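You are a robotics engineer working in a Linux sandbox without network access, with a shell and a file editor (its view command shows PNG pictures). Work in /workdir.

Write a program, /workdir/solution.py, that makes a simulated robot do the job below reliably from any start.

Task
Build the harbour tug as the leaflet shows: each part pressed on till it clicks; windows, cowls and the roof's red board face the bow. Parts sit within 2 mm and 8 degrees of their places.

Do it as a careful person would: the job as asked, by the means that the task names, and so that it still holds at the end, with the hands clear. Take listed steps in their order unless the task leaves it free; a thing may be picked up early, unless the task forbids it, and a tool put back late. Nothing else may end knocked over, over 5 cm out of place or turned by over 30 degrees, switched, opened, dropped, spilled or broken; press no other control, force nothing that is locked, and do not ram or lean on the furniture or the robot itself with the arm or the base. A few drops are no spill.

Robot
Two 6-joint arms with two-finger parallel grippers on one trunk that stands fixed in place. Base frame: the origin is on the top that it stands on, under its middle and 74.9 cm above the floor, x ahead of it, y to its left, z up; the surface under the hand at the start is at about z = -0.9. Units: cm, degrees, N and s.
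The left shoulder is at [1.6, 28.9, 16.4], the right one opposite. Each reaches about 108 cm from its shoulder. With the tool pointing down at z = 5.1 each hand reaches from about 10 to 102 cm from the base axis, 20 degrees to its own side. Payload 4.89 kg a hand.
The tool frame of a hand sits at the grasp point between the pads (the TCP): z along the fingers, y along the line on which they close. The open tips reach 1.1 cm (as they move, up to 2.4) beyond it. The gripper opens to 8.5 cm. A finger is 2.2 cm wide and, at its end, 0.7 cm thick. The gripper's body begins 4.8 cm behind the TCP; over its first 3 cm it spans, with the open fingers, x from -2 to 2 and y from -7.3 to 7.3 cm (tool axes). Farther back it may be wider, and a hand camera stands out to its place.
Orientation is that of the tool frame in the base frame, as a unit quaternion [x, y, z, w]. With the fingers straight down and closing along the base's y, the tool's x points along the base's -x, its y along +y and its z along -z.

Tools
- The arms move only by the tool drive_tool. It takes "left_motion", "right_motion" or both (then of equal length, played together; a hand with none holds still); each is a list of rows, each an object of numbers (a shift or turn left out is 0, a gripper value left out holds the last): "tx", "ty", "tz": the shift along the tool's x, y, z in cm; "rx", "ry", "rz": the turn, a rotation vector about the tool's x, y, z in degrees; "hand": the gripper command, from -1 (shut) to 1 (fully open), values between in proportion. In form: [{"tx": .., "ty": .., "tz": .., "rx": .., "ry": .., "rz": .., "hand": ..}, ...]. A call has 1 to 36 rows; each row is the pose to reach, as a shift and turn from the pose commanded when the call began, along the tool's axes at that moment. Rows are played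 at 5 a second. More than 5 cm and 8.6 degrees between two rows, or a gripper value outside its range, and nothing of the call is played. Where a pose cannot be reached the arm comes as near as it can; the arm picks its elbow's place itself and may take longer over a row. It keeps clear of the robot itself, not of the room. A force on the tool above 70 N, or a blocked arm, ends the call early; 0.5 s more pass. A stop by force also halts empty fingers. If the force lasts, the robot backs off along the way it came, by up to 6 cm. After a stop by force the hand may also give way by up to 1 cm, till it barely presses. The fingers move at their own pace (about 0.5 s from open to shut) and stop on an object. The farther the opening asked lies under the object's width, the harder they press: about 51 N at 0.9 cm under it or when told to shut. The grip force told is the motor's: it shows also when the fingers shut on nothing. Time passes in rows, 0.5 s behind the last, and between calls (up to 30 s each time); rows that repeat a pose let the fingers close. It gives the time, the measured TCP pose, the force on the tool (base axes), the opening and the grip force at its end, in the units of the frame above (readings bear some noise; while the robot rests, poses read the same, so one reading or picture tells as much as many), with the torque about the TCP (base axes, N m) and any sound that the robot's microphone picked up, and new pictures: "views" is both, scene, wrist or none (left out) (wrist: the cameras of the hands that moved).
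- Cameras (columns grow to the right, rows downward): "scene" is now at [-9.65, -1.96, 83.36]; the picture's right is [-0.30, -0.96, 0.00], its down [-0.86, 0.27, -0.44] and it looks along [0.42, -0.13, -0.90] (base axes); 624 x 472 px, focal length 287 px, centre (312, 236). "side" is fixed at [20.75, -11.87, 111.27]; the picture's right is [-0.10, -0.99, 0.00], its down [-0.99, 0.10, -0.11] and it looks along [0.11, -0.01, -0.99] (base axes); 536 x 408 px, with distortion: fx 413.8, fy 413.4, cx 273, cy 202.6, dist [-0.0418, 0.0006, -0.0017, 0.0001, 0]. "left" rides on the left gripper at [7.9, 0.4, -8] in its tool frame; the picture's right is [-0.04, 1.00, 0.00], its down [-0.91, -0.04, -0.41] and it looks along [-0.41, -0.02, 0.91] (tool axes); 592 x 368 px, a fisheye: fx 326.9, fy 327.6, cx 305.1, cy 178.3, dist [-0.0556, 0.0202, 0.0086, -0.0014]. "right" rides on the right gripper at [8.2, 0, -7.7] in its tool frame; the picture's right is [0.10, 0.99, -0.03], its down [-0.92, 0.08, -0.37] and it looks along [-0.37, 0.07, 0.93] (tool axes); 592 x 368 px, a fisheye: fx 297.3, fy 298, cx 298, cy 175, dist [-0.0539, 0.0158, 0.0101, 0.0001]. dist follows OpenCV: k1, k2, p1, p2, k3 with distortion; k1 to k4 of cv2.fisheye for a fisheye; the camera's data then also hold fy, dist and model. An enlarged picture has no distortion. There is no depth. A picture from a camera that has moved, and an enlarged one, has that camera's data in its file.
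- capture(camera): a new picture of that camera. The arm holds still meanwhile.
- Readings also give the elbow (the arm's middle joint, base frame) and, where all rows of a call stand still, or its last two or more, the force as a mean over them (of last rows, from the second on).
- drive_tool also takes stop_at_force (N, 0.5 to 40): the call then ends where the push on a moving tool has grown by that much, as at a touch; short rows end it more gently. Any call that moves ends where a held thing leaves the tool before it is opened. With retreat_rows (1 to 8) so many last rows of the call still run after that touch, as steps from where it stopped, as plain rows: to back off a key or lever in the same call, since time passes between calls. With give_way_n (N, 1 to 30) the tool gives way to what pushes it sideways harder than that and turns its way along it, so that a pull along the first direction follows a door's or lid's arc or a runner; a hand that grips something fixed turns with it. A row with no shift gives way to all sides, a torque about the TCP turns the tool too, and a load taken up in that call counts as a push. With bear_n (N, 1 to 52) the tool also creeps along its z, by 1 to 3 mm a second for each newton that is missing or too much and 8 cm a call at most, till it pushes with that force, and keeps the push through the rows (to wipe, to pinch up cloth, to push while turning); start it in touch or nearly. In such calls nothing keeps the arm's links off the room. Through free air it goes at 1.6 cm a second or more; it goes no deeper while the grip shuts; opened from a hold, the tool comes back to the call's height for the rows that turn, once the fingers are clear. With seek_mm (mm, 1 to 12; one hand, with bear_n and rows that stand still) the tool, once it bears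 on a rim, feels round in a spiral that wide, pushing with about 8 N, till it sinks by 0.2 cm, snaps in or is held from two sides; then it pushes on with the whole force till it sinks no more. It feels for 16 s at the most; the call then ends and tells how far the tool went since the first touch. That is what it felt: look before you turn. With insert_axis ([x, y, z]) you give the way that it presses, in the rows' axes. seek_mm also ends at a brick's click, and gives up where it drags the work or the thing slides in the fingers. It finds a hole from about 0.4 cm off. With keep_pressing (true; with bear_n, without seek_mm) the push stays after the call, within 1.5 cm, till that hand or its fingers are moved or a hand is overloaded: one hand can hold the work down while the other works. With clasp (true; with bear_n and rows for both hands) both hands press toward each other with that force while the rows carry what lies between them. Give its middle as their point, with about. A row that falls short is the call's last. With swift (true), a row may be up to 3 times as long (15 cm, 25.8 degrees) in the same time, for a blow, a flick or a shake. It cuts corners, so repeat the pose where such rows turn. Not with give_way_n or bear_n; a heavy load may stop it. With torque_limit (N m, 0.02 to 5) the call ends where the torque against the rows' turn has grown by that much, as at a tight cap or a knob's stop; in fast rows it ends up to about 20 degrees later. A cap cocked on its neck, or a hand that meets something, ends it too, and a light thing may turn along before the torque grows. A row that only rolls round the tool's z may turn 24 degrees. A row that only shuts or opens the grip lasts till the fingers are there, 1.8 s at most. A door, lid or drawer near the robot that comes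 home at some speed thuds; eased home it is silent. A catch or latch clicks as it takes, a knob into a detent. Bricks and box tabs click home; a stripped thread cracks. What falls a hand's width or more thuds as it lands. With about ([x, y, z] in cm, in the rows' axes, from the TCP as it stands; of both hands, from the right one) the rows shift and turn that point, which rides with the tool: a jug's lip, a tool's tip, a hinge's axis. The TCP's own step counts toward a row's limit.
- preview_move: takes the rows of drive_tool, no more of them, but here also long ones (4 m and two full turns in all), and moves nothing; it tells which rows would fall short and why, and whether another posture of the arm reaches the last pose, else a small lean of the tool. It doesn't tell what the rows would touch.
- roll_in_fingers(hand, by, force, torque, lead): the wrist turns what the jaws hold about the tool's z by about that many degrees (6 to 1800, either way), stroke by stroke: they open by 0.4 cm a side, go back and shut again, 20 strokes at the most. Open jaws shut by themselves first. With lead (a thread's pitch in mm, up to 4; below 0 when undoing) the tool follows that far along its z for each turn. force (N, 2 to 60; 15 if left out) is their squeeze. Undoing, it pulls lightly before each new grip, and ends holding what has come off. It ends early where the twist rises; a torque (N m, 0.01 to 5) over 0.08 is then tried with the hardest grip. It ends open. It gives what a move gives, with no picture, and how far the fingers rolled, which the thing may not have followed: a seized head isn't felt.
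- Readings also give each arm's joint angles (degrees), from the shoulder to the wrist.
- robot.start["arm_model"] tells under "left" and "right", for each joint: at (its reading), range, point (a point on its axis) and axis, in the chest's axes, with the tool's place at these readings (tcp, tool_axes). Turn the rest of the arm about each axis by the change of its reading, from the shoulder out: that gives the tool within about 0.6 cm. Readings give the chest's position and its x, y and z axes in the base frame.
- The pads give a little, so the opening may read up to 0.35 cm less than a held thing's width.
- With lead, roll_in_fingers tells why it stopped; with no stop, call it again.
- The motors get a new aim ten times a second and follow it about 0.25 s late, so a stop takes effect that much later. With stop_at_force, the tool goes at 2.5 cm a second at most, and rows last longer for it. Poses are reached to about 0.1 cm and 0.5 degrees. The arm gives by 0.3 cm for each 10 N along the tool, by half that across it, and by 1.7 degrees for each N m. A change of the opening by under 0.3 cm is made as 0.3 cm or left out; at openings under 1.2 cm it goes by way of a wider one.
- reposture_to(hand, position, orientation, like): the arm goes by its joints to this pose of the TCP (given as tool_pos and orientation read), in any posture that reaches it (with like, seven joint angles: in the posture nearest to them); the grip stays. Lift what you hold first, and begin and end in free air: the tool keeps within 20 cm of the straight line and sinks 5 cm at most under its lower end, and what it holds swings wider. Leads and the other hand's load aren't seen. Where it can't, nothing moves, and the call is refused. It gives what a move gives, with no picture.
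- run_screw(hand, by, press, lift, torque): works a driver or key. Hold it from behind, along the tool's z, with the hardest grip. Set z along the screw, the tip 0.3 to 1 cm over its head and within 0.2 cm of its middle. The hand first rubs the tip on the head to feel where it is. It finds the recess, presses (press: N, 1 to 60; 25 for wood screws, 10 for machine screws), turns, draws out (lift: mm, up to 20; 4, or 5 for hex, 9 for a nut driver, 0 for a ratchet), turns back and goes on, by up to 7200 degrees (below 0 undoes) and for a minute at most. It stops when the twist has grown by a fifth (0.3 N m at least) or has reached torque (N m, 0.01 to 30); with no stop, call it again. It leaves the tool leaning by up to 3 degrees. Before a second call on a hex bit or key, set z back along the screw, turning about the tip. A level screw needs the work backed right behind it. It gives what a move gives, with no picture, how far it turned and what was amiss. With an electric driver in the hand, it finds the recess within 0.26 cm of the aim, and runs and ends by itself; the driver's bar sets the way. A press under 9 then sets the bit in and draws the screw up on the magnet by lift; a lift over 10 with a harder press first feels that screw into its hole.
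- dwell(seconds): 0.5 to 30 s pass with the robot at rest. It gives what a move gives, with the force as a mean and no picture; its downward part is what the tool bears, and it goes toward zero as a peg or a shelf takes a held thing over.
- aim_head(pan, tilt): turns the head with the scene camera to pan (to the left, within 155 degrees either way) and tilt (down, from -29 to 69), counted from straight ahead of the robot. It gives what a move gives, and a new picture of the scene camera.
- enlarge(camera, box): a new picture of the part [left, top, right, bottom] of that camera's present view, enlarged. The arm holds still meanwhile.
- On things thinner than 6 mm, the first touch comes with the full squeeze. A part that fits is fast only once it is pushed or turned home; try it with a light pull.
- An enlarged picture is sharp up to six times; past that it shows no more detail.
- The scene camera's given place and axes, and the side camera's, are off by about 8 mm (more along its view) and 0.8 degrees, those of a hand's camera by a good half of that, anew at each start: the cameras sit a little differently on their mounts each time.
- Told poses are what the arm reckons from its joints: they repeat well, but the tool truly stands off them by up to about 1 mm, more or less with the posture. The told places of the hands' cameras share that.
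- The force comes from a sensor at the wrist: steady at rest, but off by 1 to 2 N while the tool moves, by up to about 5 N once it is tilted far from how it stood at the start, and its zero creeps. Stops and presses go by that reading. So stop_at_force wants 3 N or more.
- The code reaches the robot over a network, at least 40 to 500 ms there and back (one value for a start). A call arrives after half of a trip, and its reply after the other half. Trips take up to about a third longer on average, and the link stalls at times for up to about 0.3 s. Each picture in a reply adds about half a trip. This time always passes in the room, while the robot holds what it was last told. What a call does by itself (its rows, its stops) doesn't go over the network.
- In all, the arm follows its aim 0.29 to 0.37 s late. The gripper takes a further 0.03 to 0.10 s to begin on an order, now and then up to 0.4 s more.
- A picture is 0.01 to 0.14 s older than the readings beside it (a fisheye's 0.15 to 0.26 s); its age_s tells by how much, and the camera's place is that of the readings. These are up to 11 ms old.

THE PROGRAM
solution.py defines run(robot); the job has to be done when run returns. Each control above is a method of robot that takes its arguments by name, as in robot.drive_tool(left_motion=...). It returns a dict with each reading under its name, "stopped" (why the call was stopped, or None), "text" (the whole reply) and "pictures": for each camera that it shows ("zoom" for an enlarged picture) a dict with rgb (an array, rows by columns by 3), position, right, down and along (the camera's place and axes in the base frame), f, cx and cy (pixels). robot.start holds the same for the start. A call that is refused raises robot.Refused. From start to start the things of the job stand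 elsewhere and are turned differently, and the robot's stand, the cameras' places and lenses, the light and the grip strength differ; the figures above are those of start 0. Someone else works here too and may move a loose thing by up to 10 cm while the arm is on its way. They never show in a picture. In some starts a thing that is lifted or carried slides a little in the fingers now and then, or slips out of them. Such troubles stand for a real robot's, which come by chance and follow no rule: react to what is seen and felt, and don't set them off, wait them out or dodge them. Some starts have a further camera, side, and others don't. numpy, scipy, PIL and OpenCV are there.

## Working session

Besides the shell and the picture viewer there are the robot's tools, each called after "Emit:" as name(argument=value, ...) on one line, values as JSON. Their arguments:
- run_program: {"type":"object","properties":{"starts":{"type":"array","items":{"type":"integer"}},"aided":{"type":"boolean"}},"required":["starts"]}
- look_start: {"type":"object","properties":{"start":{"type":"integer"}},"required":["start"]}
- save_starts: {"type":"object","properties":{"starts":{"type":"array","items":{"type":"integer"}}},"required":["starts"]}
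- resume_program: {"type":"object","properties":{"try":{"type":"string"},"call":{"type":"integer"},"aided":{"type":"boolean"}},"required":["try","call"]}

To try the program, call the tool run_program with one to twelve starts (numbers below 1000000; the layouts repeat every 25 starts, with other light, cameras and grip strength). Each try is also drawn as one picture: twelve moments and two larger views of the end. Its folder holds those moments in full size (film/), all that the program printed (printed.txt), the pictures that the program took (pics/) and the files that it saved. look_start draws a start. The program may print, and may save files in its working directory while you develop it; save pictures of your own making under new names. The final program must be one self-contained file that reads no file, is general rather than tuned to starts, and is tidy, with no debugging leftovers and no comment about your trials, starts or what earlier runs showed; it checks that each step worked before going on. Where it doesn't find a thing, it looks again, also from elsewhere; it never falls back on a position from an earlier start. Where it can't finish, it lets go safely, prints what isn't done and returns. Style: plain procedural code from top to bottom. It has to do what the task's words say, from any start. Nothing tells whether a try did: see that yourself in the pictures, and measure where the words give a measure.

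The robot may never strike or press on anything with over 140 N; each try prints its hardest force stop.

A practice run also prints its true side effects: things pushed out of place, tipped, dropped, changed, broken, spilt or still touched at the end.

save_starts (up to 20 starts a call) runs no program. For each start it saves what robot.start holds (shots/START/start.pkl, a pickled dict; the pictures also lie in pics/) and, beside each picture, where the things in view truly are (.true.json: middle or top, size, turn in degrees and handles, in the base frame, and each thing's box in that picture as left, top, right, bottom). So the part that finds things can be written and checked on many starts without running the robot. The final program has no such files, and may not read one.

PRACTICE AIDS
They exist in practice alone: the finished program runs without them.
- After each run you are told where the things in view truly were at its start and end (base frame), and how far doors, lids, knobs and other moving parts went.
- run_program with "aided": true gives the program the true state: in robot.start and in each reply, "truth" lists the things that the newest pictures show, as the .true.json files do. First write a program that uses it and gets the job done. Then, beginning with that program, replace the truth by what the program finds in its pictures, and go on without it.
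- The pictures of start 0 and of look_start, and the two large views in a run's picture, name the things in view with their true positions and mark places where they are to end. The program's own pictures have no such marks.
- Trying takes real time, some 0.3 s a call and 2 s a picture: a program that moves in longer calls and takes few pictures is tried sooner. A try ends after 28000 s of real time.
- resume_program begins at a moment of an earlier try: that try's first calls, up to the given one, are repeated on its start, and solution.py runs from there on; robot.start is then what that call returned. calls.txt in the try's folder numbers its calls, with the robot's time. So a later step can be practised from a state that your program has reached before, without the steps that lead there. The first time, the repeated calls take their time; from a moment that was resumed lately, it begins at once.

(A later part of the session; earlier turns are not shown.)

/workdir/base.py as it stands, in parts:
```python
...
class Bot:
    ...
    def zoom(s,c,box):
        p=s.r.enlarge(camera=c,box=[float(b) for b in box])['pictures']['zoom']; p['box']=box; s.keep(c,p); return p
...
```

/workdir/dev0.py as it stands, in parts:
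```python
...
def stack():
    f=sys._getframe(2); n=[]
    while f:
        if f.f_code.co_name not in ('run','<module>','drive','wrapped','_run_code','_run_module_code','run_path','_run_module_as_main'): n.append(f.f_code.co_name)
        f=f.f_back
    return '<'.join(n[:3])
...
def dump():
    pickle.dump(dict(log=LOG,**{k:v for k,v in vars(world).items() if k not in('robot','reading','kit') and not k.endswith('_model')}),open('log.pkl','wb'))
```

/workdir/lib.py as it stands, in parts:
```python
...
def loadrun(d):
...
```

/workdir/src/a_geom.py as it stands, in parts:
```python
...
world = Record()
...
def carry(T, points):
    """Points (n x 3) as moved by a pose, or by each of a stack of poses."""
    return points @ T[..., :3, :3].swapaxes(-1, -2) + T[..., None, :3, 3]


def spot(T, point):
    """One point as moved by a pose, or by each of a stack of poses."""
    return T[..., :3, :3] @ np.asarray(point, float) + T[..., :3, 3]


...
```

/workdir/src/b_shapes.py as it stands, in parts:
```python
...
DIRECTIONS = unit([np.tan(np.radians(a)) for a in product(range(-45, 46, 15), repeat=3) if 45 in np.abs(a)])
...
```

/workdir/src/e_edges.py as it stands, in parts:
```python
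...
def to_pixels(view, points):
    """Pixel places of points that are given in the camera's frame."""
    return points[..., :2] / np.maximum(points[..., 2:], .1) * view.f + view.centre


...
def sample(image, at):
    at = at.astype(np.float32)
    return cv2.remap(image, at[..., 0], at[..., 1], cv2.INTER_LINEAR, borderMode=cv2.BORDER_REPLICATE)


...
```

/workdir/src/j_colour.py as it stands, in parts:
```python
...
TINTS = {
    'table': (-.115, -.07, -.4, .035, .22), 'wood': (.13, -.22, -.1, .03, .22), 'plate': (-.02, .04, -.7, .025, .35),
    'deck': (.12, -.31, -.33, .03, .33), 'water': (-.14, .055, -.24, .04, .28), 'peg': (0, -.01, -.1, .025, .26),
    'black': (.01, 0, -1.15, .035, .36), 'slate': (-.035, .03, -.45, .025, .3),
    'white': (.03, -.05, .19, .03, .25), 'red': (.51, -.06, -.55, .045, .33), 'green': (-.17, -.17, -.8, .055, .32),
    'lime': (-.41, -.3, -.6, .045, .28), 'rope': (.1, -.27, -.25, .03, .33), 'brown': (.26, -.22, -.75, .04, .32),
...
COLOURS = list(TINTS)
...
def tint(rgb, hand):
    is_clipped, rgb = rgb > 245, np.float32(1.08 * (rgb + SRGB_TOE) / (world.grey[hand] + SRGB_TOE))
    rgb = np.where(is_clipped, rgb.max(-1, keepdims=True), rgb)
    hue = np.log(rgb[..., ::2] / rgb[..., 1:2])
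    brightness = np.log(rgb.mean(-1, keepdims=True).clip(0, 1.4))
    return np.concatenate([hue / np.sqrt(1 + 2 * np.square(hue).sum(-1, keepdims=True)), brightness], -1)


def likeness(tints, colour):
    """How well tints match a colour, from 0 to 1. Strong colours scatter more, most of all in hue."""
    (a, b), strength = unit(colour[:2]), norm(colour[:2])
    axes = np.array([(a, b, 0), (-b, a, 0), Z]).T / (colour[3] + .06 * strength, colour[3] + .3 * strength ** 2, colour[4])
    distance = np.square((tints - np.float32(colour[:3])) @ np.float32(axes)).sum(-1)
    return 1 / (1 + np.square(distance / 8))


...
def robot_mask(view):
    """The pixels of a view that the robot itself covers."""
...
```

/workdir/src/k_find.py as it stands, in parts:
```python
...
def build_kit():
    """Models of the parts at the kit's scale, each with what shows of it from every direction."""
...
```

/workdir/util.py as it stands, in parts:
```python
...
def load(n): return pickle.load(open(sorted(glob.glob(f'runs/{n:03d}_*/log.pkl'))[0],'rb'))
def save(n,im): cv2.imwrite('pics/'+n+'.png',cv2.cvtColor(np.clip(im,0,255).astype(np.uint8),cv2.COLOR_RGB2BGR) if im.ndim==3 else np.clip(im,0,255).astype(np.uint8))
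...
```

View /workdir/pics/a.png

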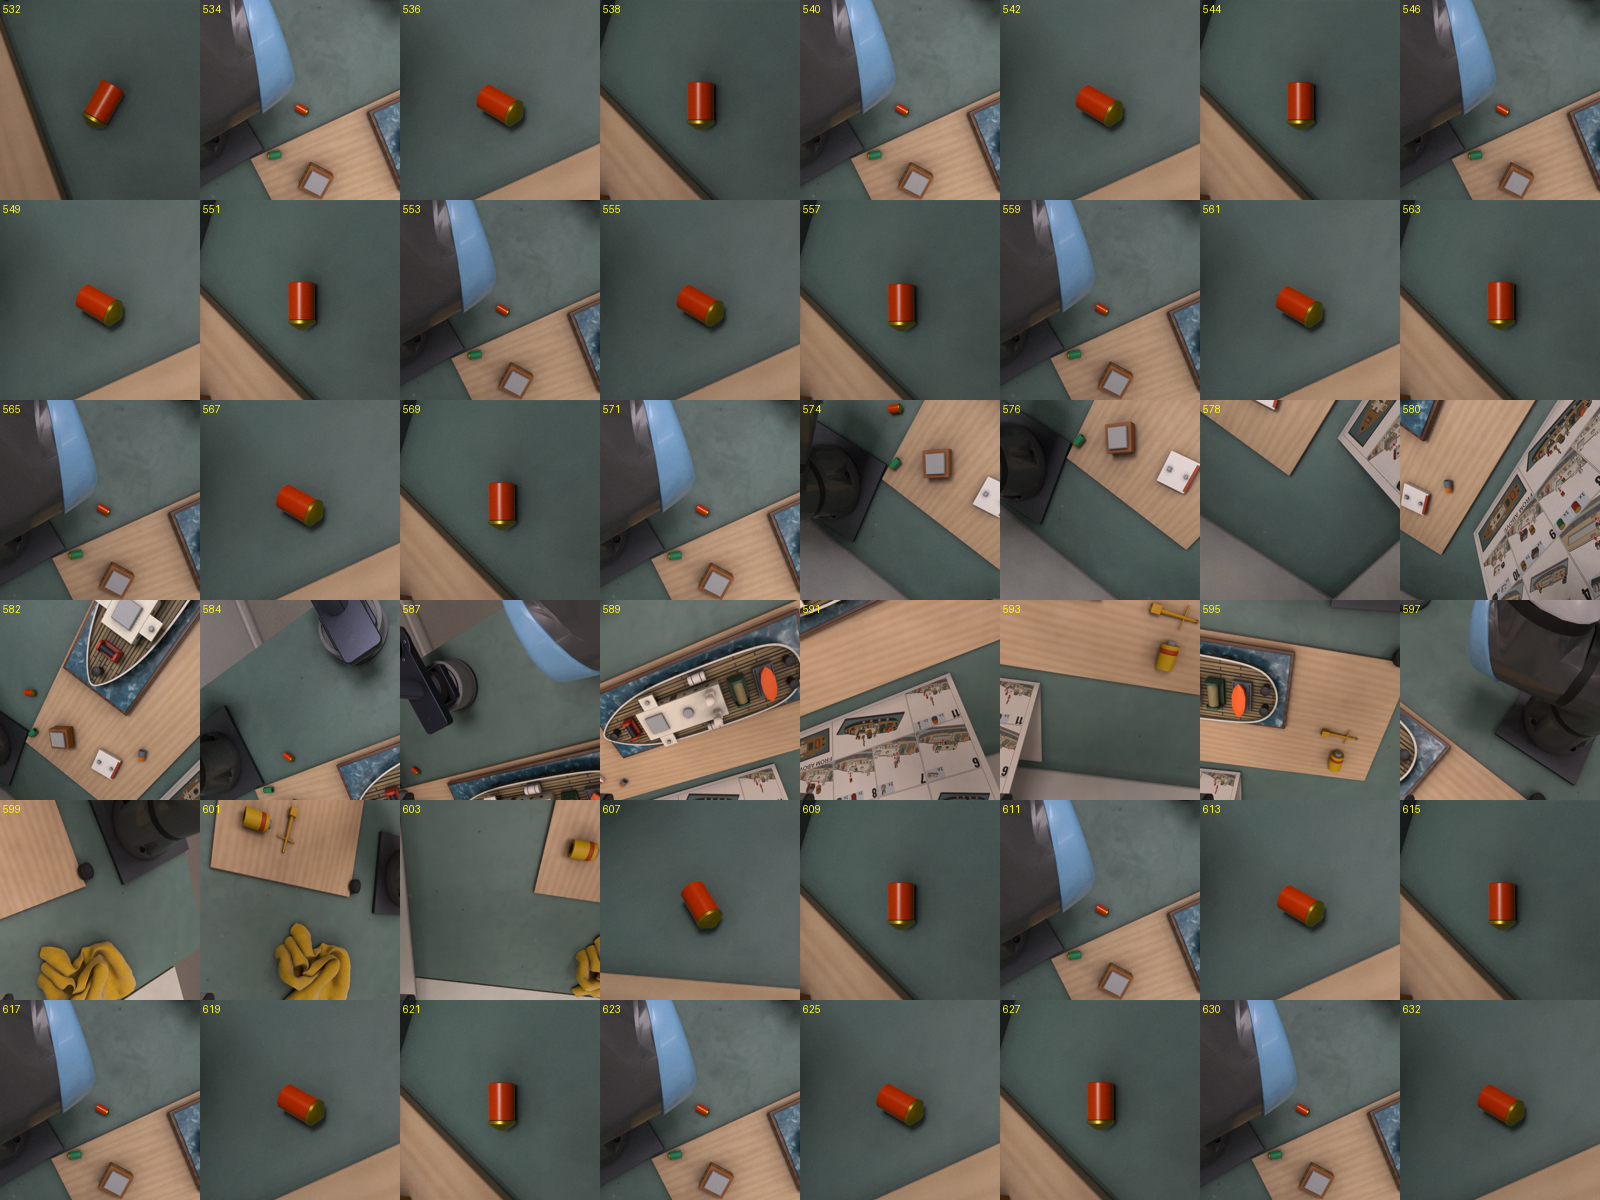

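```bash
cd /workdir && export OMP_NUM_THREADS=1; cat runs/040_start145/out.txt | cut -c1-330; grep -n "SEAT 12" -A40 runs/040_start148/out.txt | grep -v "^.*#" | cut -c1-260; grep "SURVEY\|INSPECT" runs/040_start148/out.txt | head -16 | cut -c1-600; cat src/c_kit.py | sed -n 1,90p
```

```text
 #1 2.2 slide<draw_back<start_up l 7 [35.96, 45.98, 35.44] F [0.4, 0.4, 0.0] w 8.52
 #2 3.9 slide<draw_back<start_up r 5 [35.99, 2.56, 31.75] F [0.7, -0.3, -0.3] w 8.52
 #3 6.0 slide<draw_back<start_up l 7 [35.09, 30.03, 29.99] F [0.1, 0.3, 0.4] w 8.52
 #4 9.1 slide<draw_back<start_up r 12 [34.96, -29.98, 29.99] F [0.2, 0.4, -0.3] w 8.52
 #5 12.1 travel<look<find_hull l 11 [34.39, 1.96, 36.32] F [0.2, 0.5, 0.0] w 8.52
photo 0 look<find_hull<start_up left [32.  0.  4.] [31.85  9.41 44.86] [ 37.   0.  86.  81.  86. -24.] cpu 1
   fit find_hull part sup 0.82 d [ 0.11 -0.91 -1.53] r [ 0.  -0.  -0.5]
 #7 17.0 travel<park<start_up l 16 [45.11, 43.99, 32.09] F [-0.3, -0.1, -0.1] w 8.52
PARK left None [-23.   -17.12 108.31  91.19  90.   -23.  ]
 #8 18.9 travel<park<start_up r 6 [27.05, -38.02, 31.99] F [0.3, -0.3, -0.3] w 8.52
PARK right None [-28.03 -46.91 120.97  74.06  90.   -28.03]
 #9 21.9 travel<look<calibrate l 11 [35.04, 16.94, 20.93] F [0.4, 1.3, -0.4] w 8.52
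photo 1 look<calibrate<start_up left [29.18 13.46  3.29] [29.2  19.76 30.57] [ 10. -12. 120.  95.  75.   6.] cpu 2
 #11 26.1 travel<look<calibrate l 15 [32.03, -8.64, 16.3] F [-0.9, -0.1, -0.8] w 8.52
photo 2 look<calibrate<start_up left [30.01 -1.24  3.27] [34.57 -3.97 26.63] [ 51.  27.  81.  84.  95. -39.] cpu 2
 #14 31.2 travel<look<calibrate l 23 [21.24, 22.49, 19.64] F [-0.3, -2.4, 0.8] w 8.52 left hand out of reach, approached as far as the arm can: row 17 (row 17: the arm would meet the robot's body; short by 0.4 cm and 1.0 degrees)
!! TROUBLE calibrate the arm was stopped on its way
 #15 36.1 travel<use<<lambda> l 21 [43.66, 39.99, 29.49] F [-0.4, -0.1, -0.2] w 8.52
 #16 37.6 travel<use<<lambda> l 4 [44.91, 44.05, 31.94] F [-0.1, -0.3, -0.2] w 8.52
END cpu 3
642:=====SEAT 12 red light call 493 cpu 119
645-photo 100 look<inspect<locate right [ 13.55 -23.2   -0.26] [ 21.93 -23.19  17.29] [ 27.  -0. 132.  96.  88. -37.] cpu 119
647-photo 101 look<inspect<locate right [ 13.55 -23.2   -0.26] [  9.55 -16.09  17.49] [ 62.   2. 130. 102. 109.  10.] cpu 119
648-INSPECT red light [ 13.55 -23.2   -0.26] -> []
650-photo 102 look<scan<locate right [ 13.55 -23.2   -0.26] [ 14.02 -22.97  37.85] [ -0. -45. 124.  65.  84.  29.] cpu 120
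651-SCAN [ 13.55 -23.2   -0.26] [('green', 18, -31, 72), ('wheel', 25, -27, 62), ('red l', 14, -23, 27)] HINTS []
653-photo 103 look<inspect<locate right [ 13.5  -23.2   -0.17] [ 20.65 -19.25  17.53] [ 11.  -8. 138.  95.  87.  43.] cpu 121
655-photo 104 look<inspect<locate right [ 13.5  -23.2   -0.17] [  7.75 -13.06  15.46] [ 61.   5. 128.  98. 111.  43.] cpu 122
656-INSPECT red light [ 13.5  -23.2   -0.17] -> []
658-photo 105 look<scan<locate right [ 13.5  -23.2   -0.17] [ 14.   -22.98  37.95] [ -1. -45. 124.  65.  83.  28.] cpu 123
659-SCAN [ 13.5  -23.2   -0.17] [('green', 18, -31, 72), ('wheel', 25, -27, 62), ('red l', 13, -23, 26)] HINTS []
661-photo 106 look<inspect<locate right [ 13.5  -23.17  -0.14] [ 20.64 -19.17  17.57] [ 11.  -8. 138.  95.  88.  43.] cpu 124
663-photo 107 look<inspect<locate right [ 13.5  -23.17  -0.14] [  7.73 -13.    15.46] [ 61.   5. 128.  98. 111.  43.] cpu 124
664-INSPECT red light [ 13.5  -23.17  -0.14] -> []
666-photo 108 look<scan<locate right [ 13.5  -23.17  -0.14] [ 14.2  -23.01  37.93] [ -1. -44. 124.  65.  83.  28.] cpu 126
667-SCAN [ 13.5  -23.17  -0.14] [('green', 18, -31, 72), ('wheel', 25, -27, 63), ('red l', 14, -23, 25)] HINTS []
669-photo 109 look<inspect<locate right [ 13.51 -23.16  -0.21] [ 20.65 -19.21  17.47] [ 11.  -7. 138.  95.  88.  43.] cpu 127
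671-photo 110 look<inspect<locate right [ 13.51 -23.16  -0.21] [  7.69 -12.97  15.4 ] [ 61.   5. 128.  98. 111.  43.] cpu 127
672-INSPECT red light [ 13.51 -23.16  -0.21] -> []
674-photo 111 look<scan<locate right [ 13.51 -23.16  -0.21] [ 14.2  -22.97  37.91] [ -1. -44. 124.  65.  83.  28.] cpu 129
675-SCAN [ 13.51 -23.16  -0.21] [('green', 18, -31, 72), ('wheel', 25, -27, 63), ('red l', 14, -23, 24)] HINTS []
677-photo 112 look<inspect<locate right [ 13.5 -23.2  -0.2] [ 20.6  -19.24  17.46] [ 11.  -8. 138.  95.  88.  43.] cpu 130
679-photo 113 look<inspect<locate right [ 13.5 -23.2  -0.2] [  7.76 -13.08  15.39] [ 61.   5. 128.  98. 111.  43.] cpu 130
680-INSPECT red light [ 13.5 -23.2  -0.2] -> []
682-photo 114 look<scan<locate right [ 13.5 -23.2  -0.2] [ 13.97 -22.96  37.94] [ -1. -45. 124.  65.  83.  29.] cpu 131
SURVEY 20 [('beaco', 41, -21, 57), ('bolla', 54, 49, 44), ('bolla', 48, 20, 40), ('bolla', 30, -39, 58), ('cowl', 41, 51, 69), ('cowl', 49, 26, 44), ('crown', 23, 46, 59), ('deckh', 45, 4, 66), ('green', 18, -31, 72), ('hatch', 44, -11, 70), ('life ', 44, 18, 43), ('life ', 39, -42, 49), ('lifeb', 41, 29, 77), ('mast', 40, 37, 71), ('red l', 14, -23, 29), ('roof', 36, -27, 83), ('smoke', 46, 37, 44), ('wheel', 25, -27, 62), ('winch', 36, 47, 62), ('windl', 26, -38, 66)]
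INSPECT bollard [48.33 19.64  0.86] -> [('bollard', array([48.29, 19.59,  0.82]), np.float64(0.83), 0.61)]
INSPECT bollard [53.61 49.47 -0.24] -> [('bollard', array([53.61, 49.32, -0.08]), np.float64(0.79), 0.75)]
INSPECT bollard [ 30.06 -39.48  -0.11] -> [('bollard', array([ 30.  , -39.49,  -0.16]), np.float64(0.82), 0.84)]
INSPECT bollard [ 10.89 -14.53  -0.03] -> [('bollard', array([ 10.87, -14.5 ,  -0.12]), np.float64(0.85), 0.74)]
INSPECT life raft [43.75 17.64  0.89] -> [('life raft', array([43.75, 17.63,  0.82]), np.float64(0.82), 0.6)]
INSPECT life raft [ 38.6  -41.62  -0.24] -> [('life raft', array([ 38.58, -41.72,  -0.18]), np.float64(0.83), 0.68)]
INSPECT windlass [ 25.85 -38.29   0.06] -> [('windlass', array([ 25.77, -38.3 ,   0.05]), np.float64(0.86), 0.72)]
INSPECT windlass [ 10.75 -14.57   0.19] -> [('windlass', array([ 10.68, -14.52,   0.03]), np.float64(0.88), 0.74)]
INSPECT hatch [ 44.32 -10.61   1.05] -> [('hatch', array([ 44.3 , -10.61,   0.89]), np.float64(0.88), 0.81)]
INSPECT winch [35.73 46.57  1.54] -> [('winch', array([35.75, 46.51,  1.57]), np.float64(0.73), 0.69)]
INSPECT lifeboat [40.9  29.35  1.06] -> [('lifeboat', array([40.83, 29.36,  1.17]), np.float64(0.84), 1.01)]
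INSPECT deckhouse [44.71  3.84  1.65] -> [('deckhouse', array([44.77,  3.81,  1.7 ]), np.float64(0.83), 0.74)]
INSPECT cowl [49.07 26.49  0.59] -> [('cowl', array([48.99, 26.46,  0.69]), np.float64(0.87), 0.45)]
INSPECT cowl [46.68 26.38  0.81] -> [('cowl', array([46.66, 26.44,  0.7 ]), np.float64(0.82), 0.45)]
INSPECT cowl [41.37 51.34 -0.27] -> [('cowl', array([41.3 , 51.3 , -0.24]), np.float64(0.79), 0.65)]
def round_socket(r):
    return turned('hole', [(r, -.012), (r, .05)])


def square_socket(hx, hy):
    return block('hole', hx, hy, -.012, .05)


def side_light(colour):
    return turned(colour, [(.66, 0), (.66, 1.83)]) + turned('brass', [(.69, 1.83), (.69, 1.98), (.19, 2.33)])


PEG, CHAMFER = .59, .125
DECK_HEIGHT, BOARD_HEIGHT = 4.1, .9
HULL_PEGS = (pair(round_peg(.34, -16.33, 1.86, 0)) + round_peg(.34, 15.81, 0, 0)
             + square_peg(.98, 1.96, -12.41, 0, 0) + square_peg(.88, 1.76, -8, 0, 0)
             + pair(square_peg(.88, .35, -2.33, 4.41, 0)) + square_peg(6.37, 2.06, 2.08, 0, 0)
             + square_peg(.54, 1.28, 12.27, 0, 0))
PLINTH = block('brown', 20.3, 7.62, -DECK_HEIGHT, -2.93, .09) + block('water', 19.76, 7.05, -2.93, -2.58, .09)
RAIL = np.array([(-18.28, 0), (-18, 1.67), (-17, 3.32), (-16, 4.18), (-15, 4.69), (-13.5, 5.11), (-12, 5.34),
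                 (-8, 5.57), (0, 5.67), (4, 5.57), (7, 5.34), (10, 4.83), (12, 4.28), (14, 3.5), (16, 2.44),
                 (17.5, 1.31), (18.25, .55), (18.38, 0)])
RAIL_HEIGHT, RAIL_WIDTH = .61, .34

# Per kind of part: its solids, the marks that are painted on them, and in how many ways it fits its
# peg (0 for a round part).
KIT = {
    'bollard': (turned('black', [(.66, 0), (.66, 1.77)]) + turned('black', [(.78, 1.77), (.78, 2.1), (.48, 2.25)]),
                round_socket(.38), 0),
    'life raft': (block('slate', 1.26, .73, 0, .86) + turned('white', [(.71, -1.36), (.71, 1.36)], 'x', (0, 0, 1.55)),
                  pair(turned('red', [(.73, .61), (.73, .77)], 'x', (0, 0, 1.55)), (-1, 1, 1))
                  + square_socket(.93, .42), 2),
    'windlass': (block('red', .98, 1.7, 0, .92) + cheeks('red', [(.92, .92), (.66, 2.2), (.35, 2.42)], 1.32, 1.7)
                 + turned('black', [(.54, -1.32), (.54, 1.32)], 'y', (0, 0, 1.71)),
                 square_socket(.59, 1.32), 2),
    'hatch': (block('slate', 1.55, 2.53, 0, 1.27) + square_peg(.39, 1.27, 0, 0, 1.27),
              pair(block('black', .11, 2.37, 1, 1.31, 1.27), (-1, 1, 1)) + square_socket(1.04, 2.02), 2),
    'winch': (block('green', 1.36, 2.24, 0, .95) + cheeks('green', [(1.28, .95), (1, 2.73), (.63, 3.02)], 1.86, 2.24)
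              + turned('rope', [(.8, -1.86), (.8, 1.86)], 'y', (0, 0, 1.98)),
              square_socket(.94, 1.82), 2),
    'lifeboat': (block('brown', .75, 1.64, 0, .73) + block('orange', .02, 2.91, 1.6, 1.94)
                 + mirrored('orange', [(0, 2.32, 2.25), (0, 2.95, 1.94), (.74, 2.06, 1.94), (1.06, .78, 1.94),
                                       (0, 2.79, 1.15), (.69, 1.96, 1.15), (1, .75, 1.15), (0, 2.18, .73)]),
                 square_socket(.43, 1.33), 2),
    'deckhouse': (block('white', 7.34, 2.73, 0, 2.74) + pair(block('white', 1.26, 1.1, 2.36, 2.74, 4.31, 3.79))
                  + square_peg(1.57, 1.57, 4.51, 0, 2.74) + round_peg(.88, -1.18, 0, 2.74)
                  + pair(square_peg(.35, .35, -5.69, 1.76, 2.74)) + pair(round_peg(.34, 4.31, 4.02, 2.74)),
                  pair(block('brown', .5, .02, .02, 2.17, .34, 2.73)) + square_socket(6.43, 2.12), 1),
    'cowl': (block('white', .62, .62, 0, 1.35) + turned('white', [(.47, 1.35), (.47, 2.7)])
             + turned('white', [(.25, -.6), (.56, -.31), (.63, .2), (.72, .58)], 'x', (0, 0, 3.04)),
             turned('red', [(.63, .55), (.63, .63)], 'x', (0, 0, 3.04)) + square_socket(.41, .41), 1),
    'red light': (side_light('red'), round_socket(.39), 0),
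    'green light': (side_light('lime'), round_socket(.39), 0),
    'wheelhouse': (block('teak', 2.14, 2.14, 0, 2.74) + square_peg(1.57, 1.57, 0, 0, 2.74),
                   pair(block('glass', .5, .02, 1.21, 2.27, 1.37, 2.14) + block('glass', .5, .02, 1.21, 2.27, 0, 2.14)
                        + block('glass', .02, .5, 1.21, 2.27, 2.14, 1.24))
                   + block('glass', .02, .5, 1.21, 2.27, 2.14) + square_socket(1.63, 1.63), 1),
    'smokestack': (turned('yellow', [(1.46, 0), (1.46, 3.91)]) + round_peg(.78, 0, 0, 3.91),
                   turned('red', [(1.48, 2.55), (1.48, 3.32)]) + round_socket(.95), 0),
    'roof': (block('white', 2.54, 2.54, 0, 1.08) + square_peg(.34, .34, -1.47, 0, 1.08) + round_peg(.34, 1.47, 0, 1.08),
             block('red', .24, 2.25, .03, 1.1, 2.32) + square_socket(1.63, 1.63), 1),
    'crown': (turned('black', [(1.57, 0), (1.57, 1.26)]), turned('black', [(1.09, 1), (1.09, 1.28)]) + round_socket(.85), 0),
    'beacon': (turned('slate', [(.7, 0), (.7, 1.27)]) + turned('amber', [(.61, 1.27), (.6, 1.87), (.38, 2.25)]),
               round_socket(.41), 0),
    'mast': (block('yellow', .62, .62, 0, 1.53) + turned('yellow', [(.35, 1.53), (.18, 7.61)], sides=12)
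             + turned('yellow', [(.3, 2), (.3, 3.6)], sides=12)
             + turned('brass', [(.24, 7.61), (.24, 8.05), (.17, 8.13)], sides=12)
             + turned('yellow', [(.12, -1.76), (.12, 1.76)], 'y', (0, 0, 5.66), 12),
             square_socket(.41, .41), 2),
}

# The leaflet's steps: each part, what it stands on, and its place there.
LEAFLET = [
    [('bollard', 'hull', (-16.33, 1.86, 0)), ('bollard', 'hull', (-16.33, -1.86, 0)), ('bollard', 'hull', (15.81, 0, 0))],
    [('life raft', 'hull', (-2.33, 4.41, 0)), ('life raft', 'hull', (-2.33, -4.41, 0))],
    [('windlass', 'hull', (12.27, 0, 0)), ('hatch', 'hull', (-12.41, 0, 0))],
    [('winch', 'hull', (-8, 0, 0)), ('lifeboat', 'hatch', (0, 0, 1.27))],
    [('deckhouse', 'hull', (2.08, 0, 0))],
    [('cowl', 'deckhouse', (-5.69, 1.76, 2.74)), ('cowl', 'deckhouse', (-5.69, -1.76, 2.74))],
    [('red light', 'deckhouse', (4.31, 4.02, 2.74)), ('green light', 'deckhouse', (4.31, -4.02, 2.74))],
    [('wheelhouse', 'deckhouse', (4.51, 0, 2.74)), ('smokestack', 'deckhouse', (-1.18, 0, 2.74))],
    [('roof', 'wheelhouse', (0, 0, 2.74)), ('crown', 'smokestack', (0, 0, 3.91))],
    [('mast', 'roof', (-1.47, 0, 1.08)), ('beacon', 'roof', (1.47, 0, 1.08))],
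]


# ---------------------------------------------------------------- models
```

```bash
cd /workdir && export OMP_NUM_THREADS=1; ls runs/*/log.pkl | wc -l; ls runs/*/log.pkl | cut -d/ -f2 | tr '\n' ' '; df -h . | tail -1; cat > t51.py <<'EOF'
from lib import *
import os
out=[]; seen=set()
for f in sorted(glob.glob('runs/0[2-4]*/log.pkl'))[::-1]:
    d=os.path.dirname(f); s=d.split('start')[-1]
    if s in seen or 'resume' in d: continue
    try: V=loadrun(d); build_kit()
    except Exception as e: continue
    if len(V)<60: continue
    seen.add(s)
    for v in V:
        for c,what,T,U,sup in getattr(v,'fits',[]):
            if c=='take_hold' and sup>.65 and what:
                m=world.kit[what]; local=inv(v.pose)@U
                side=((local[:3,:3].T@-spot(local,m.middle))@DIRECTIONS.T).argmax(); k=m.shown[side]
                at=to_pixels(v,carry(local,m.skin[k])); ok=((at>0)&(at<len(v.rgb)-1)).all(1)
                ok&=sample(robot_mask(v),at[None])[0]==0
                rgb=sample(cv2.GaussianBlur(v.rgb,(0,0),1),at[None])[0]; t=tint(rgb,v.hand)
                for col in np.unique(m.colour[k]):
                    sel=ok&(m.colour[k]==col)
                    if sel.sum()>25: out.append((s,v.hand,what,COLOURS[col],np.median(t[sel],0),likeness(t[sel],TINTS[COLOURS[col]]).mean(),np.median(rgb[sel],0),world.grey[v.hand],t[sel]))
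pickle.dump(out,open('tints2.pkl','wb')); print(len(seen),len(out))
EOF
timeout 560 python t51.py
```

```text
104
005_start0 006_start0 006_start1 006_start2 006_start4 006_start5 006_start9 007_start0 008_start0 009_start0 010_start0 011_start0 012_start0 013_start0 014_start0 015_start0 015_start2 015_start20 015_start4 016_start0 017_start26 017_start28 017_start30 017_start31 017_start32 017_start33 017_start34 017_start35 018_start36 018_start37 018_start38 018_start39 018_start41 018_start42 018_start57 018_start60 019_start0 019_start41 020_start36 020_start38 020_start41 020_start57 021_start100 021_start101 021_start107 021_start111 022_start102 022_start103 023_start100 023_start101 024_start100 024_start101 024_start103 024_start106 026_start104 026_start105 026_start108 026_start109 026_start110 026_start112 026_start114 026_start115 027_start108 028_start100 029_start100 030_start100 031_start100 032_start100 033_start108 034_start113 034_start116 034_start117 034_start118 034_start119 034_start120 034_start121 034_start139 035_start121 036_start122 036_start123 036_start124 036_start125 036_start126 036_start127 036_start132 036_start133 036_start134 036_start136 037_start125 038_start128 038_start129 038_start130 038_start131 038_start135 038_start137 038_start140 038_start146 038_start150 038_start151 038_start152 038_start158 040_start143 040_start145 040_start148 /dev/vda        252G   12G   70G  14% /
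50 1449
```

```bash
cd /workdir && export OMP_NUM_THREADS=1; rm -f pics/a.png; cat > t52.py <<'EOF'
from lib import *
out=pickle.load(open('tints2.pkl','rb'))
keys=sorted({(o[2],o[3]) for o in out})
for k in keys:
    O=[o for o in out if (o[2],o[3])==k]
    if len(O)<8: continue
    t=np.array([o[4] for o in O]); l=np.array([o[5] for o in O]); w=np.argsort(l)[:3]
    print('%-12s %-7s n%3d'%(*k,len(O)),'model',np.array(TINTS[k[1]][:3]).round(2),'med',np.median(t,0).round(2),'sd',t.std(0).round(3),'like med %.2f'%np.median(l),'worst',[(O[i][0],round(float(l[i]),2),O[i][4].round(2).tolist()) for i in w[:2]].__repr__().replace('999999','').replace('000000','')[:0],*['%s:%.2f%s'%(O[i][0],l[i],O[i][4].round(2)) for i in w[:2]])
im=np.full((1000,1100,3),255,np.uint8)
def at(t): return (int(450+t[0]*900),int(200-t[1]*1200*.75))
for n,c in TINTS.items():
    g=np.stack(np.meshgrid((np.arange(1100)-450)/900,-(np.arange(1000)-200)/900,[c[2]]),-1)[:,:,0]
    l=likeness(np.float32(g),c); cs,_=cv2.findContours(np.uint8(l>.5),cv2.RETR_LIST,cv2.CHAIN_APPROX_NONE); cv2.drawContours(im,cs,-1,(150,150,150)); cv2.putText(im,n,at(c),0,.45,(0,0,0))
for o in out:
    if o[3] in('red','orange','teak','yellow','brass','amber','lime','green','rope','brown'): cv2.circle(im,at(o[4]),3,dict(red=(255,0,0),orange=(255,140,0),teak=(120,50,0),yellow=(200,200,0),brass=(0,150,200),amber=(255,0,255),lime=(0,220,0),green=(0,100,0),rope=(100,100,255),brown=(0,0,0))[o[3]],-1 if o[2]!='red light' else 1)
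cv2.imwrite('pics/a.png',im[:800,:,::-1])
V=loadrun('runs/040_start148'); print(world.grey)
for n in (100,101,103):
    v=V[n]; c=len(v.rgb)//2; p=v.rgb[c-10:c+10,c-10:c+10].reshape(-1,3); print(np.median(p,0),np.median(tint(p,v.hand),0))
EOF
python t52.py
```

```text
beacon       amber   n 58 model [ 0.33 -0.44 -0.5 ] med [ 0.33 -0.44 -0.52] sd [0.067 0.095 0.153] like med 0.93 worst  146:0.70[ 0.33 -0.36 -0.63] 158:0.81[ 0.44 -0.25 -0.44]
beacon       slate   n 58 model [-0.04  0.03 -0.45] med [-0.03  0.02 -0.6 ] sd [0.027 0.029 0.194] like med 0.80 worst  131:0.11[ 0.07 -0.08 -0.94] 146:0.13[ 0.06 -0.08 -1.11]
bollard      black   n139 model [ 0.01  0.   -1.15] med [ 0.02 -0.01 -1.14] sd [0.023 0.03  0.145] like med 0.78 worst  119:0.39[ 0.05 -0.12 -1.36] 132:0.42[ 0.09 -0.1  -1.6 ]
cowl         red     n 84 model [ 0.51 -0.06 -0.55] med [ 0.5  -0.09 -0.51] sd [0.034 0.104 0.166] like med 0.95 worst  123:0.74[ 0.48 -0.29 -0.51] 123:0.77[ 0.48 -0.3  -0.59]
cowl         white   n 98 model [ 0.03 -0.05  0.19] med [ 0.04 -0.08  0.12] sd [0.016 0.025 0.186] like med 0.79 worst  129:0.46[ 0.06 -0.12 -0.44] 119:0.46[ 0.06 -0.15 -0.33]
crown        black   n 31 model [ 0.01  0.   -1.15] med [ 0.01 -0.   -1.  ] sd [0.013 0.017 0.15 ] like med 0.81 worst  158:0.61[ 0.01 -0.02 -1.24] 129:0.65[ 0.04  0.   -1.13]
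deckhouse    peg     n 34 model [ 0.   -0.01 -0.1 ] med [ 0.01 -0.01 -0.15] sd [0.031 0.086 0.212] like med 0.89 worst  116:0.03[ 0.14 -0.51 -0.79] 120:0.21[ 0.13 -0.12 -0.57]
deckhouse    white   n 34 model [ 0.03 -0.05  0.19] med [ 0.05 -0.08  0.09] sd [0.01  0.014 0.162] like med 0.88 worst  116:0.47[ 0.05 -0.09 -0.41] 116:0.49[ 0.06 -0.09 -0.41]
green light  brass   n 39 model [ 0.16 -0.45 -0.6 ] med [ 0.17 -0.53 -0.8 ] sd [0.067 0.095 0.154] like med 0.85 worst  121:0.42[-0.   -0.07 -0.79] 146:0.47[ 0.11 -0.31 -0.82]
green light  lime    n 43 model [-0.41 -0.3  -0.6 ] med [-0.42 -0.31 -0.77] sd [0.031 0.044 0.14 ] like med 0.88 worst  135:0.71[-0.42 -0.27 -1.12] 121:0.76[-0.39 -0.31 -0.64]
hatch        black   n 32 model [ 0.01  0.   -1.15] med [-0.    0.02 -0.91] sd [0.009 0.013 0.153] like med 0.92 worst  116:0.78[-0.01  0.02 -0.52] 135:0.84[ 0.02  0.05 -0.83]
hatch        peg     n 32 model [ 0.   -0.01 -0.1 ] med [ 0.   -0.01 -0.17] sd [0.008 0.013 0.157] like med 0.88 worst  140:0.67[-0.01 -0.01 -0.62] 143:0.68[ 0.   -0.05 -0.43]
hatch        slate   n 32 model [-0.04  0.03 -0.45] med [-0.03  0.02 -0.43] sd [0.011 0.012 0.126] like med 0.73 worst  135:0.64[ 0.01  0.05 -0.48] 113:0.69[-0.02  0.01 -0.39]
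life raft    red     n 13 model [ 0.51 -0.06 -0.55] med [ 0.51 -0.07 -0.86] sd [0.051 0.08  0.114] like med 0.80 worst  135:0.63[ 0.45 -0.14 -1.09] 148:0.64[ 0.43 -0.21 -0.86]
life raft    slate   n 93 model [-0.04  0.03 -0.45] med [-0.03  0.03 -0.4 ] sd [0.011 0.014 0.204] like med 0.88 worst  134:0.47[-0.02 -0.01 -0.8 ] 128:0.55[-0.02  0.01 -0.83]
life raft    white   n 93 model [ 0.03 -0.05  0.19] med [ 0.03 -0.04 -0.03] sd [0.015 0.023 0.209] like med 0.83 worst  132:0.29[ 0.12 -0.15 -0.53] 132:0.50[ 0.08 -0.11 -0.34]
lifeboat     orange  n 31 model [ 0.35 -0.35 -0.24] med [ 0.38 -0.39 -0.33] sd [0.058 0.115 0.144] like med 0.94 worst  132:0.58[ 0.25 -0.62 -0.41] 119:0.76[ 0.28 -0.55 -0.29]
mast         yellow  n 38 model [ 0.16 -0.47 -0.2 ] med [ 0.16 -0.5  -0.25] sd [0.028 0.051 0.116] like med 0.97 worst  131:0.71[ 0.12 -0.61 -0.2 ] 137:0.73[ 0.18 -0.58 -0.43]
red light    brass   n 37 model [ 0.16 -0.45 -0.6 ] med [ 0.14 -0.54 -0.88] sd [0.066 0.049 0.195] like med 0.81 worst  158:0.61[ 0.02 -0.46 -1.08] 133:0.67[ 0.06 -0.43 -1.05]
red light    red     n 37 model [ 0.51 -0.06 -0.55] med [ 0.57 -0.1  -0.66] sd [0.045 0.147 0.153] like med 0.87 worst  143:0.48[ 0.46 -0.42 -0.71] 143:0.52[ 0.44 -0.42 -0.75]
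roof         red     n 13 model [ 0.51 -0.06 -0.55] med [ 0.52 -0.04 -0.77] sd [0.029 0.099 0.264] like med 0.86 worst  136:0.55[ 0.5  -0.01 -1.42] 132:0.75[ 0.53 -0.15 -1.13]
roof         white   n 34 model [ 0.03 -0.05  0.19] med [ 0.02 -0.04  0.07] sd [0.005 0.01  0.106] like med 0.91 worst  135:0.66[ 0.03 -0.03 -0.26] 124:0.85[ 0.03 -0.03  0.08]
smokestack   peg     n 18 model [ 0.   -0.01 -0.1 ] med [ 0.02 -0.06 -0.63] sd [0.029 0.027 0.211] like med 0.35 worst  129:0.15[ 0.1  -0.09 -0.84] 152:0.18[ 0.05 -0.07 -0.77]
smokestack   red     n 41 model [ 0.51 -0.06 -0.55] med [ 0.53 -0.14 -0.61] sd [0.036 0.117 0.137] like med 0.93 worst  143:0.64[ 0.47 -0.33 -0.86] 119:0.64[ 0.47 -0.35 -0.55]
smokestack   yellow  n 43 model [ 0.16 -0.47 -0.2 ] med [ 0.14 -0.54 -0.25] sd [0.038 0.056 0.173] like med 0.88 worst  132:0.50[ 0.14 -0.57 -0.76] 123:0.62[ 0.14 -0.62 -0.36]
wheelhouse   peg     n 31 model [ 0.   -0.01 -0.1 ] med [ 0.   -0.01 -0.24] sd [0.007 0.008 0.155] like med 0.89 worst  140:0.75[-0.01 -0.01 -0.54] 118:0.78[-0.01 -0.01  0.01]
wheelhouse   teak    n 31 model [ 0.28 -0.2  -0.6 ] med [ 0.29 -0.22 -0.85] sd [0.043 0.059 0.175] like med 0.85 worst  134:0.62[ 0.24 -0.34 -0.97] 122:0.66[ 0.27 -0.23 -1.11]
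winch        green   n 32 model [-0.17 -0.17 -0.8 ] med [-0.23 -0.24 -1.04] sd [0.04  0.027 0.156] like med 0.77 worst  123:0.51[-0.3  -0.27 -1.08] 130:0.57[-0.23 -0.25 -1.35]
winch        rope    n 32 model [ 0.1  -0.27 -0.25] med [ 0.11 -0.25 -0.39] sd [0.019 0.038 0.169] like med 0.92 worst  129:0.74[ 0.16 -0.2  -0.57] 123:0.78[ 0.12 -0.34 -0.53]
windlass     black   n 57 model [ 0.01  0.   -1.15] med [ 0.04 -0.01 -1.36] sd [0.027 0.023 0.15 ] like med 0.66 worst  132:0.34[ 0.14  0.04 -0.96] 132:0.38[ 0.12 -0.07 -1.71]
windlass     red     n 58 model [ 0.51 -0.06 -0.55] med [ 0.49 -0.08 -0.65] sd [0.036 0.089 0.252] like med 0.85 worst  143:0.63[ 0.43 -0.19 -1.32] 128:0.63[ 0.44 -0.2  -0.85]
{'left': array([153., 142., 143.]), 'right': array([157., 152., 156.])}
[134.  34.   0.] [ 0.44  -0.474 -0.809]
[169.  50.  13.] [ 0.447 -0.416 -0.546]
[168.  46.   7.] [ 0.458 -0.449 -0.588]
```

View /workdir/pics/a.png

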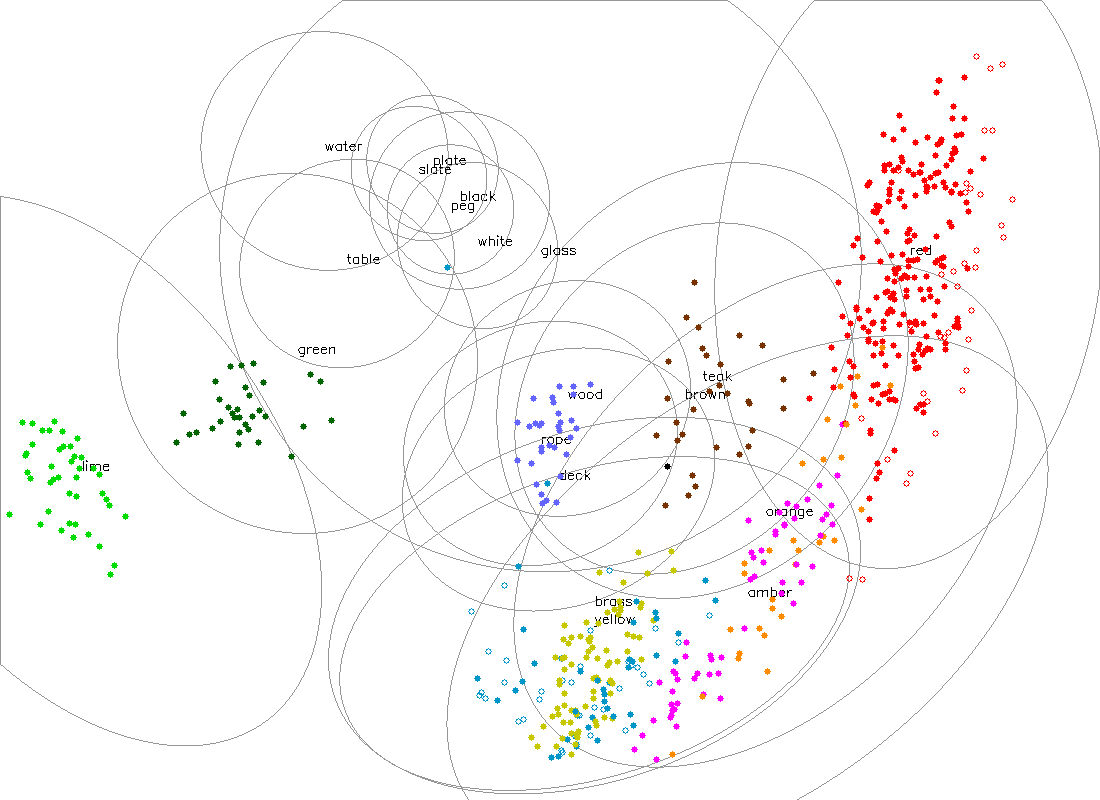

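```bash
cd /workdir && export OMP_NUM_THREADS=1; grep -n -B8 -A2 "TROUBLE" runs/040_start143/out.txt | cut -c1-200; grep -h "fit check_grip" runs/03[4-8]*/out.txt runs/040*/out.txt | awk 'NR%2==1{a=$5} NR%2==0{print a,$5}' | sort -n | head -30 | tr '\n' ';'; rm -f pics/a.png; python - <<'EOF'
from PIL import Image, ImageDraw
import glob
fs=sorted(glob.glob('runs/039_start143/pics/*zoom.png'))[-3:]; W=Image.new('RGB',(3*500,500))
for i,f in enumerate(fs):
    im=Image.open(f).resize((500,500)); ImageDraw.Draw(im).text((3,3),f[-12:-9],fill='yellow'); W.paste(im,(i*500,0))
W.save('pics/a.png'); print(len(fs))
EOF
```

```text
591-   fit take_hold part sup 0.75 d [-0.01  0.06  0.03] r [0.4 0.1 0.7]
592- #468 974.1 approach<take_hold<pick_up l 17 [44.58, 25.32, 3.1] F [1.1, 0.7, 0.3] w 2.43
593- #469 975.8 take_hold<pick_up<fill l 2 [44.58, 25.32, 3.11] F [1.0, 0.4, 1.0] w 1.47
594- #470 978.3 slide<pick_up<fill l 9 [44.54, 25.35, 7.61] F [0.7, 0.8, -0.5] w 1.47
595- #472 983.8 travel<aim_at<fill l 23 [34.12, 7.88, 14.49] F [-0.5, 0.8, 2.6] w 1.47
596-photo 93 aim_at<fill<build left [34.01 10.03 10.13] [33.92  6.86 24.85] [ 50.  24.  96.  75. 122. -29.] cpu 103
597-   fit check_grip part sup 0.57 d [ 0.04 -0.03 -0.03] r [-0.2  0.2  0.2]
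598-   fit check_grip part sup 0.40 d [ 0.04 -0.03  0.1 ] r [-0.   2.7  0.5]
599:!! TROUBLE aim_at the cowl does not sit well between the fingers
600- #475 989.6 travel<carry_to<recover l 22 [44.62, -21.43, 8.46] F [0.4, 1.2, 0.8] w 1.47
601- #476 990.7 travel<lay_down<recover l 2 [44.74, -21.37, 8.62] F [0.6, 1.3, 0.3] w 1.47
0.32 0.30;0.35 0.78;0.39 0.38;0.42 0.42;0.45 0.49;0.45 0.49;0.45 0.54;0.46 0.62;0.47 0.51;0.47 0.54;0.47 0.71;0.49 0.35;0.49 0.52;0.49 0.61;0.50 0.38;0.50 0.51;0.50 0.57;0.51 0.37;0.51 0.55;0.51 0.62;0.52 0.41;0.52 0.46;0.52 0.54;0.52 0.58;0.53 0.54;0.53 0.56;0.53 0.57;0.54 0.53;0.54 0.55;0.54 0.58;3
```

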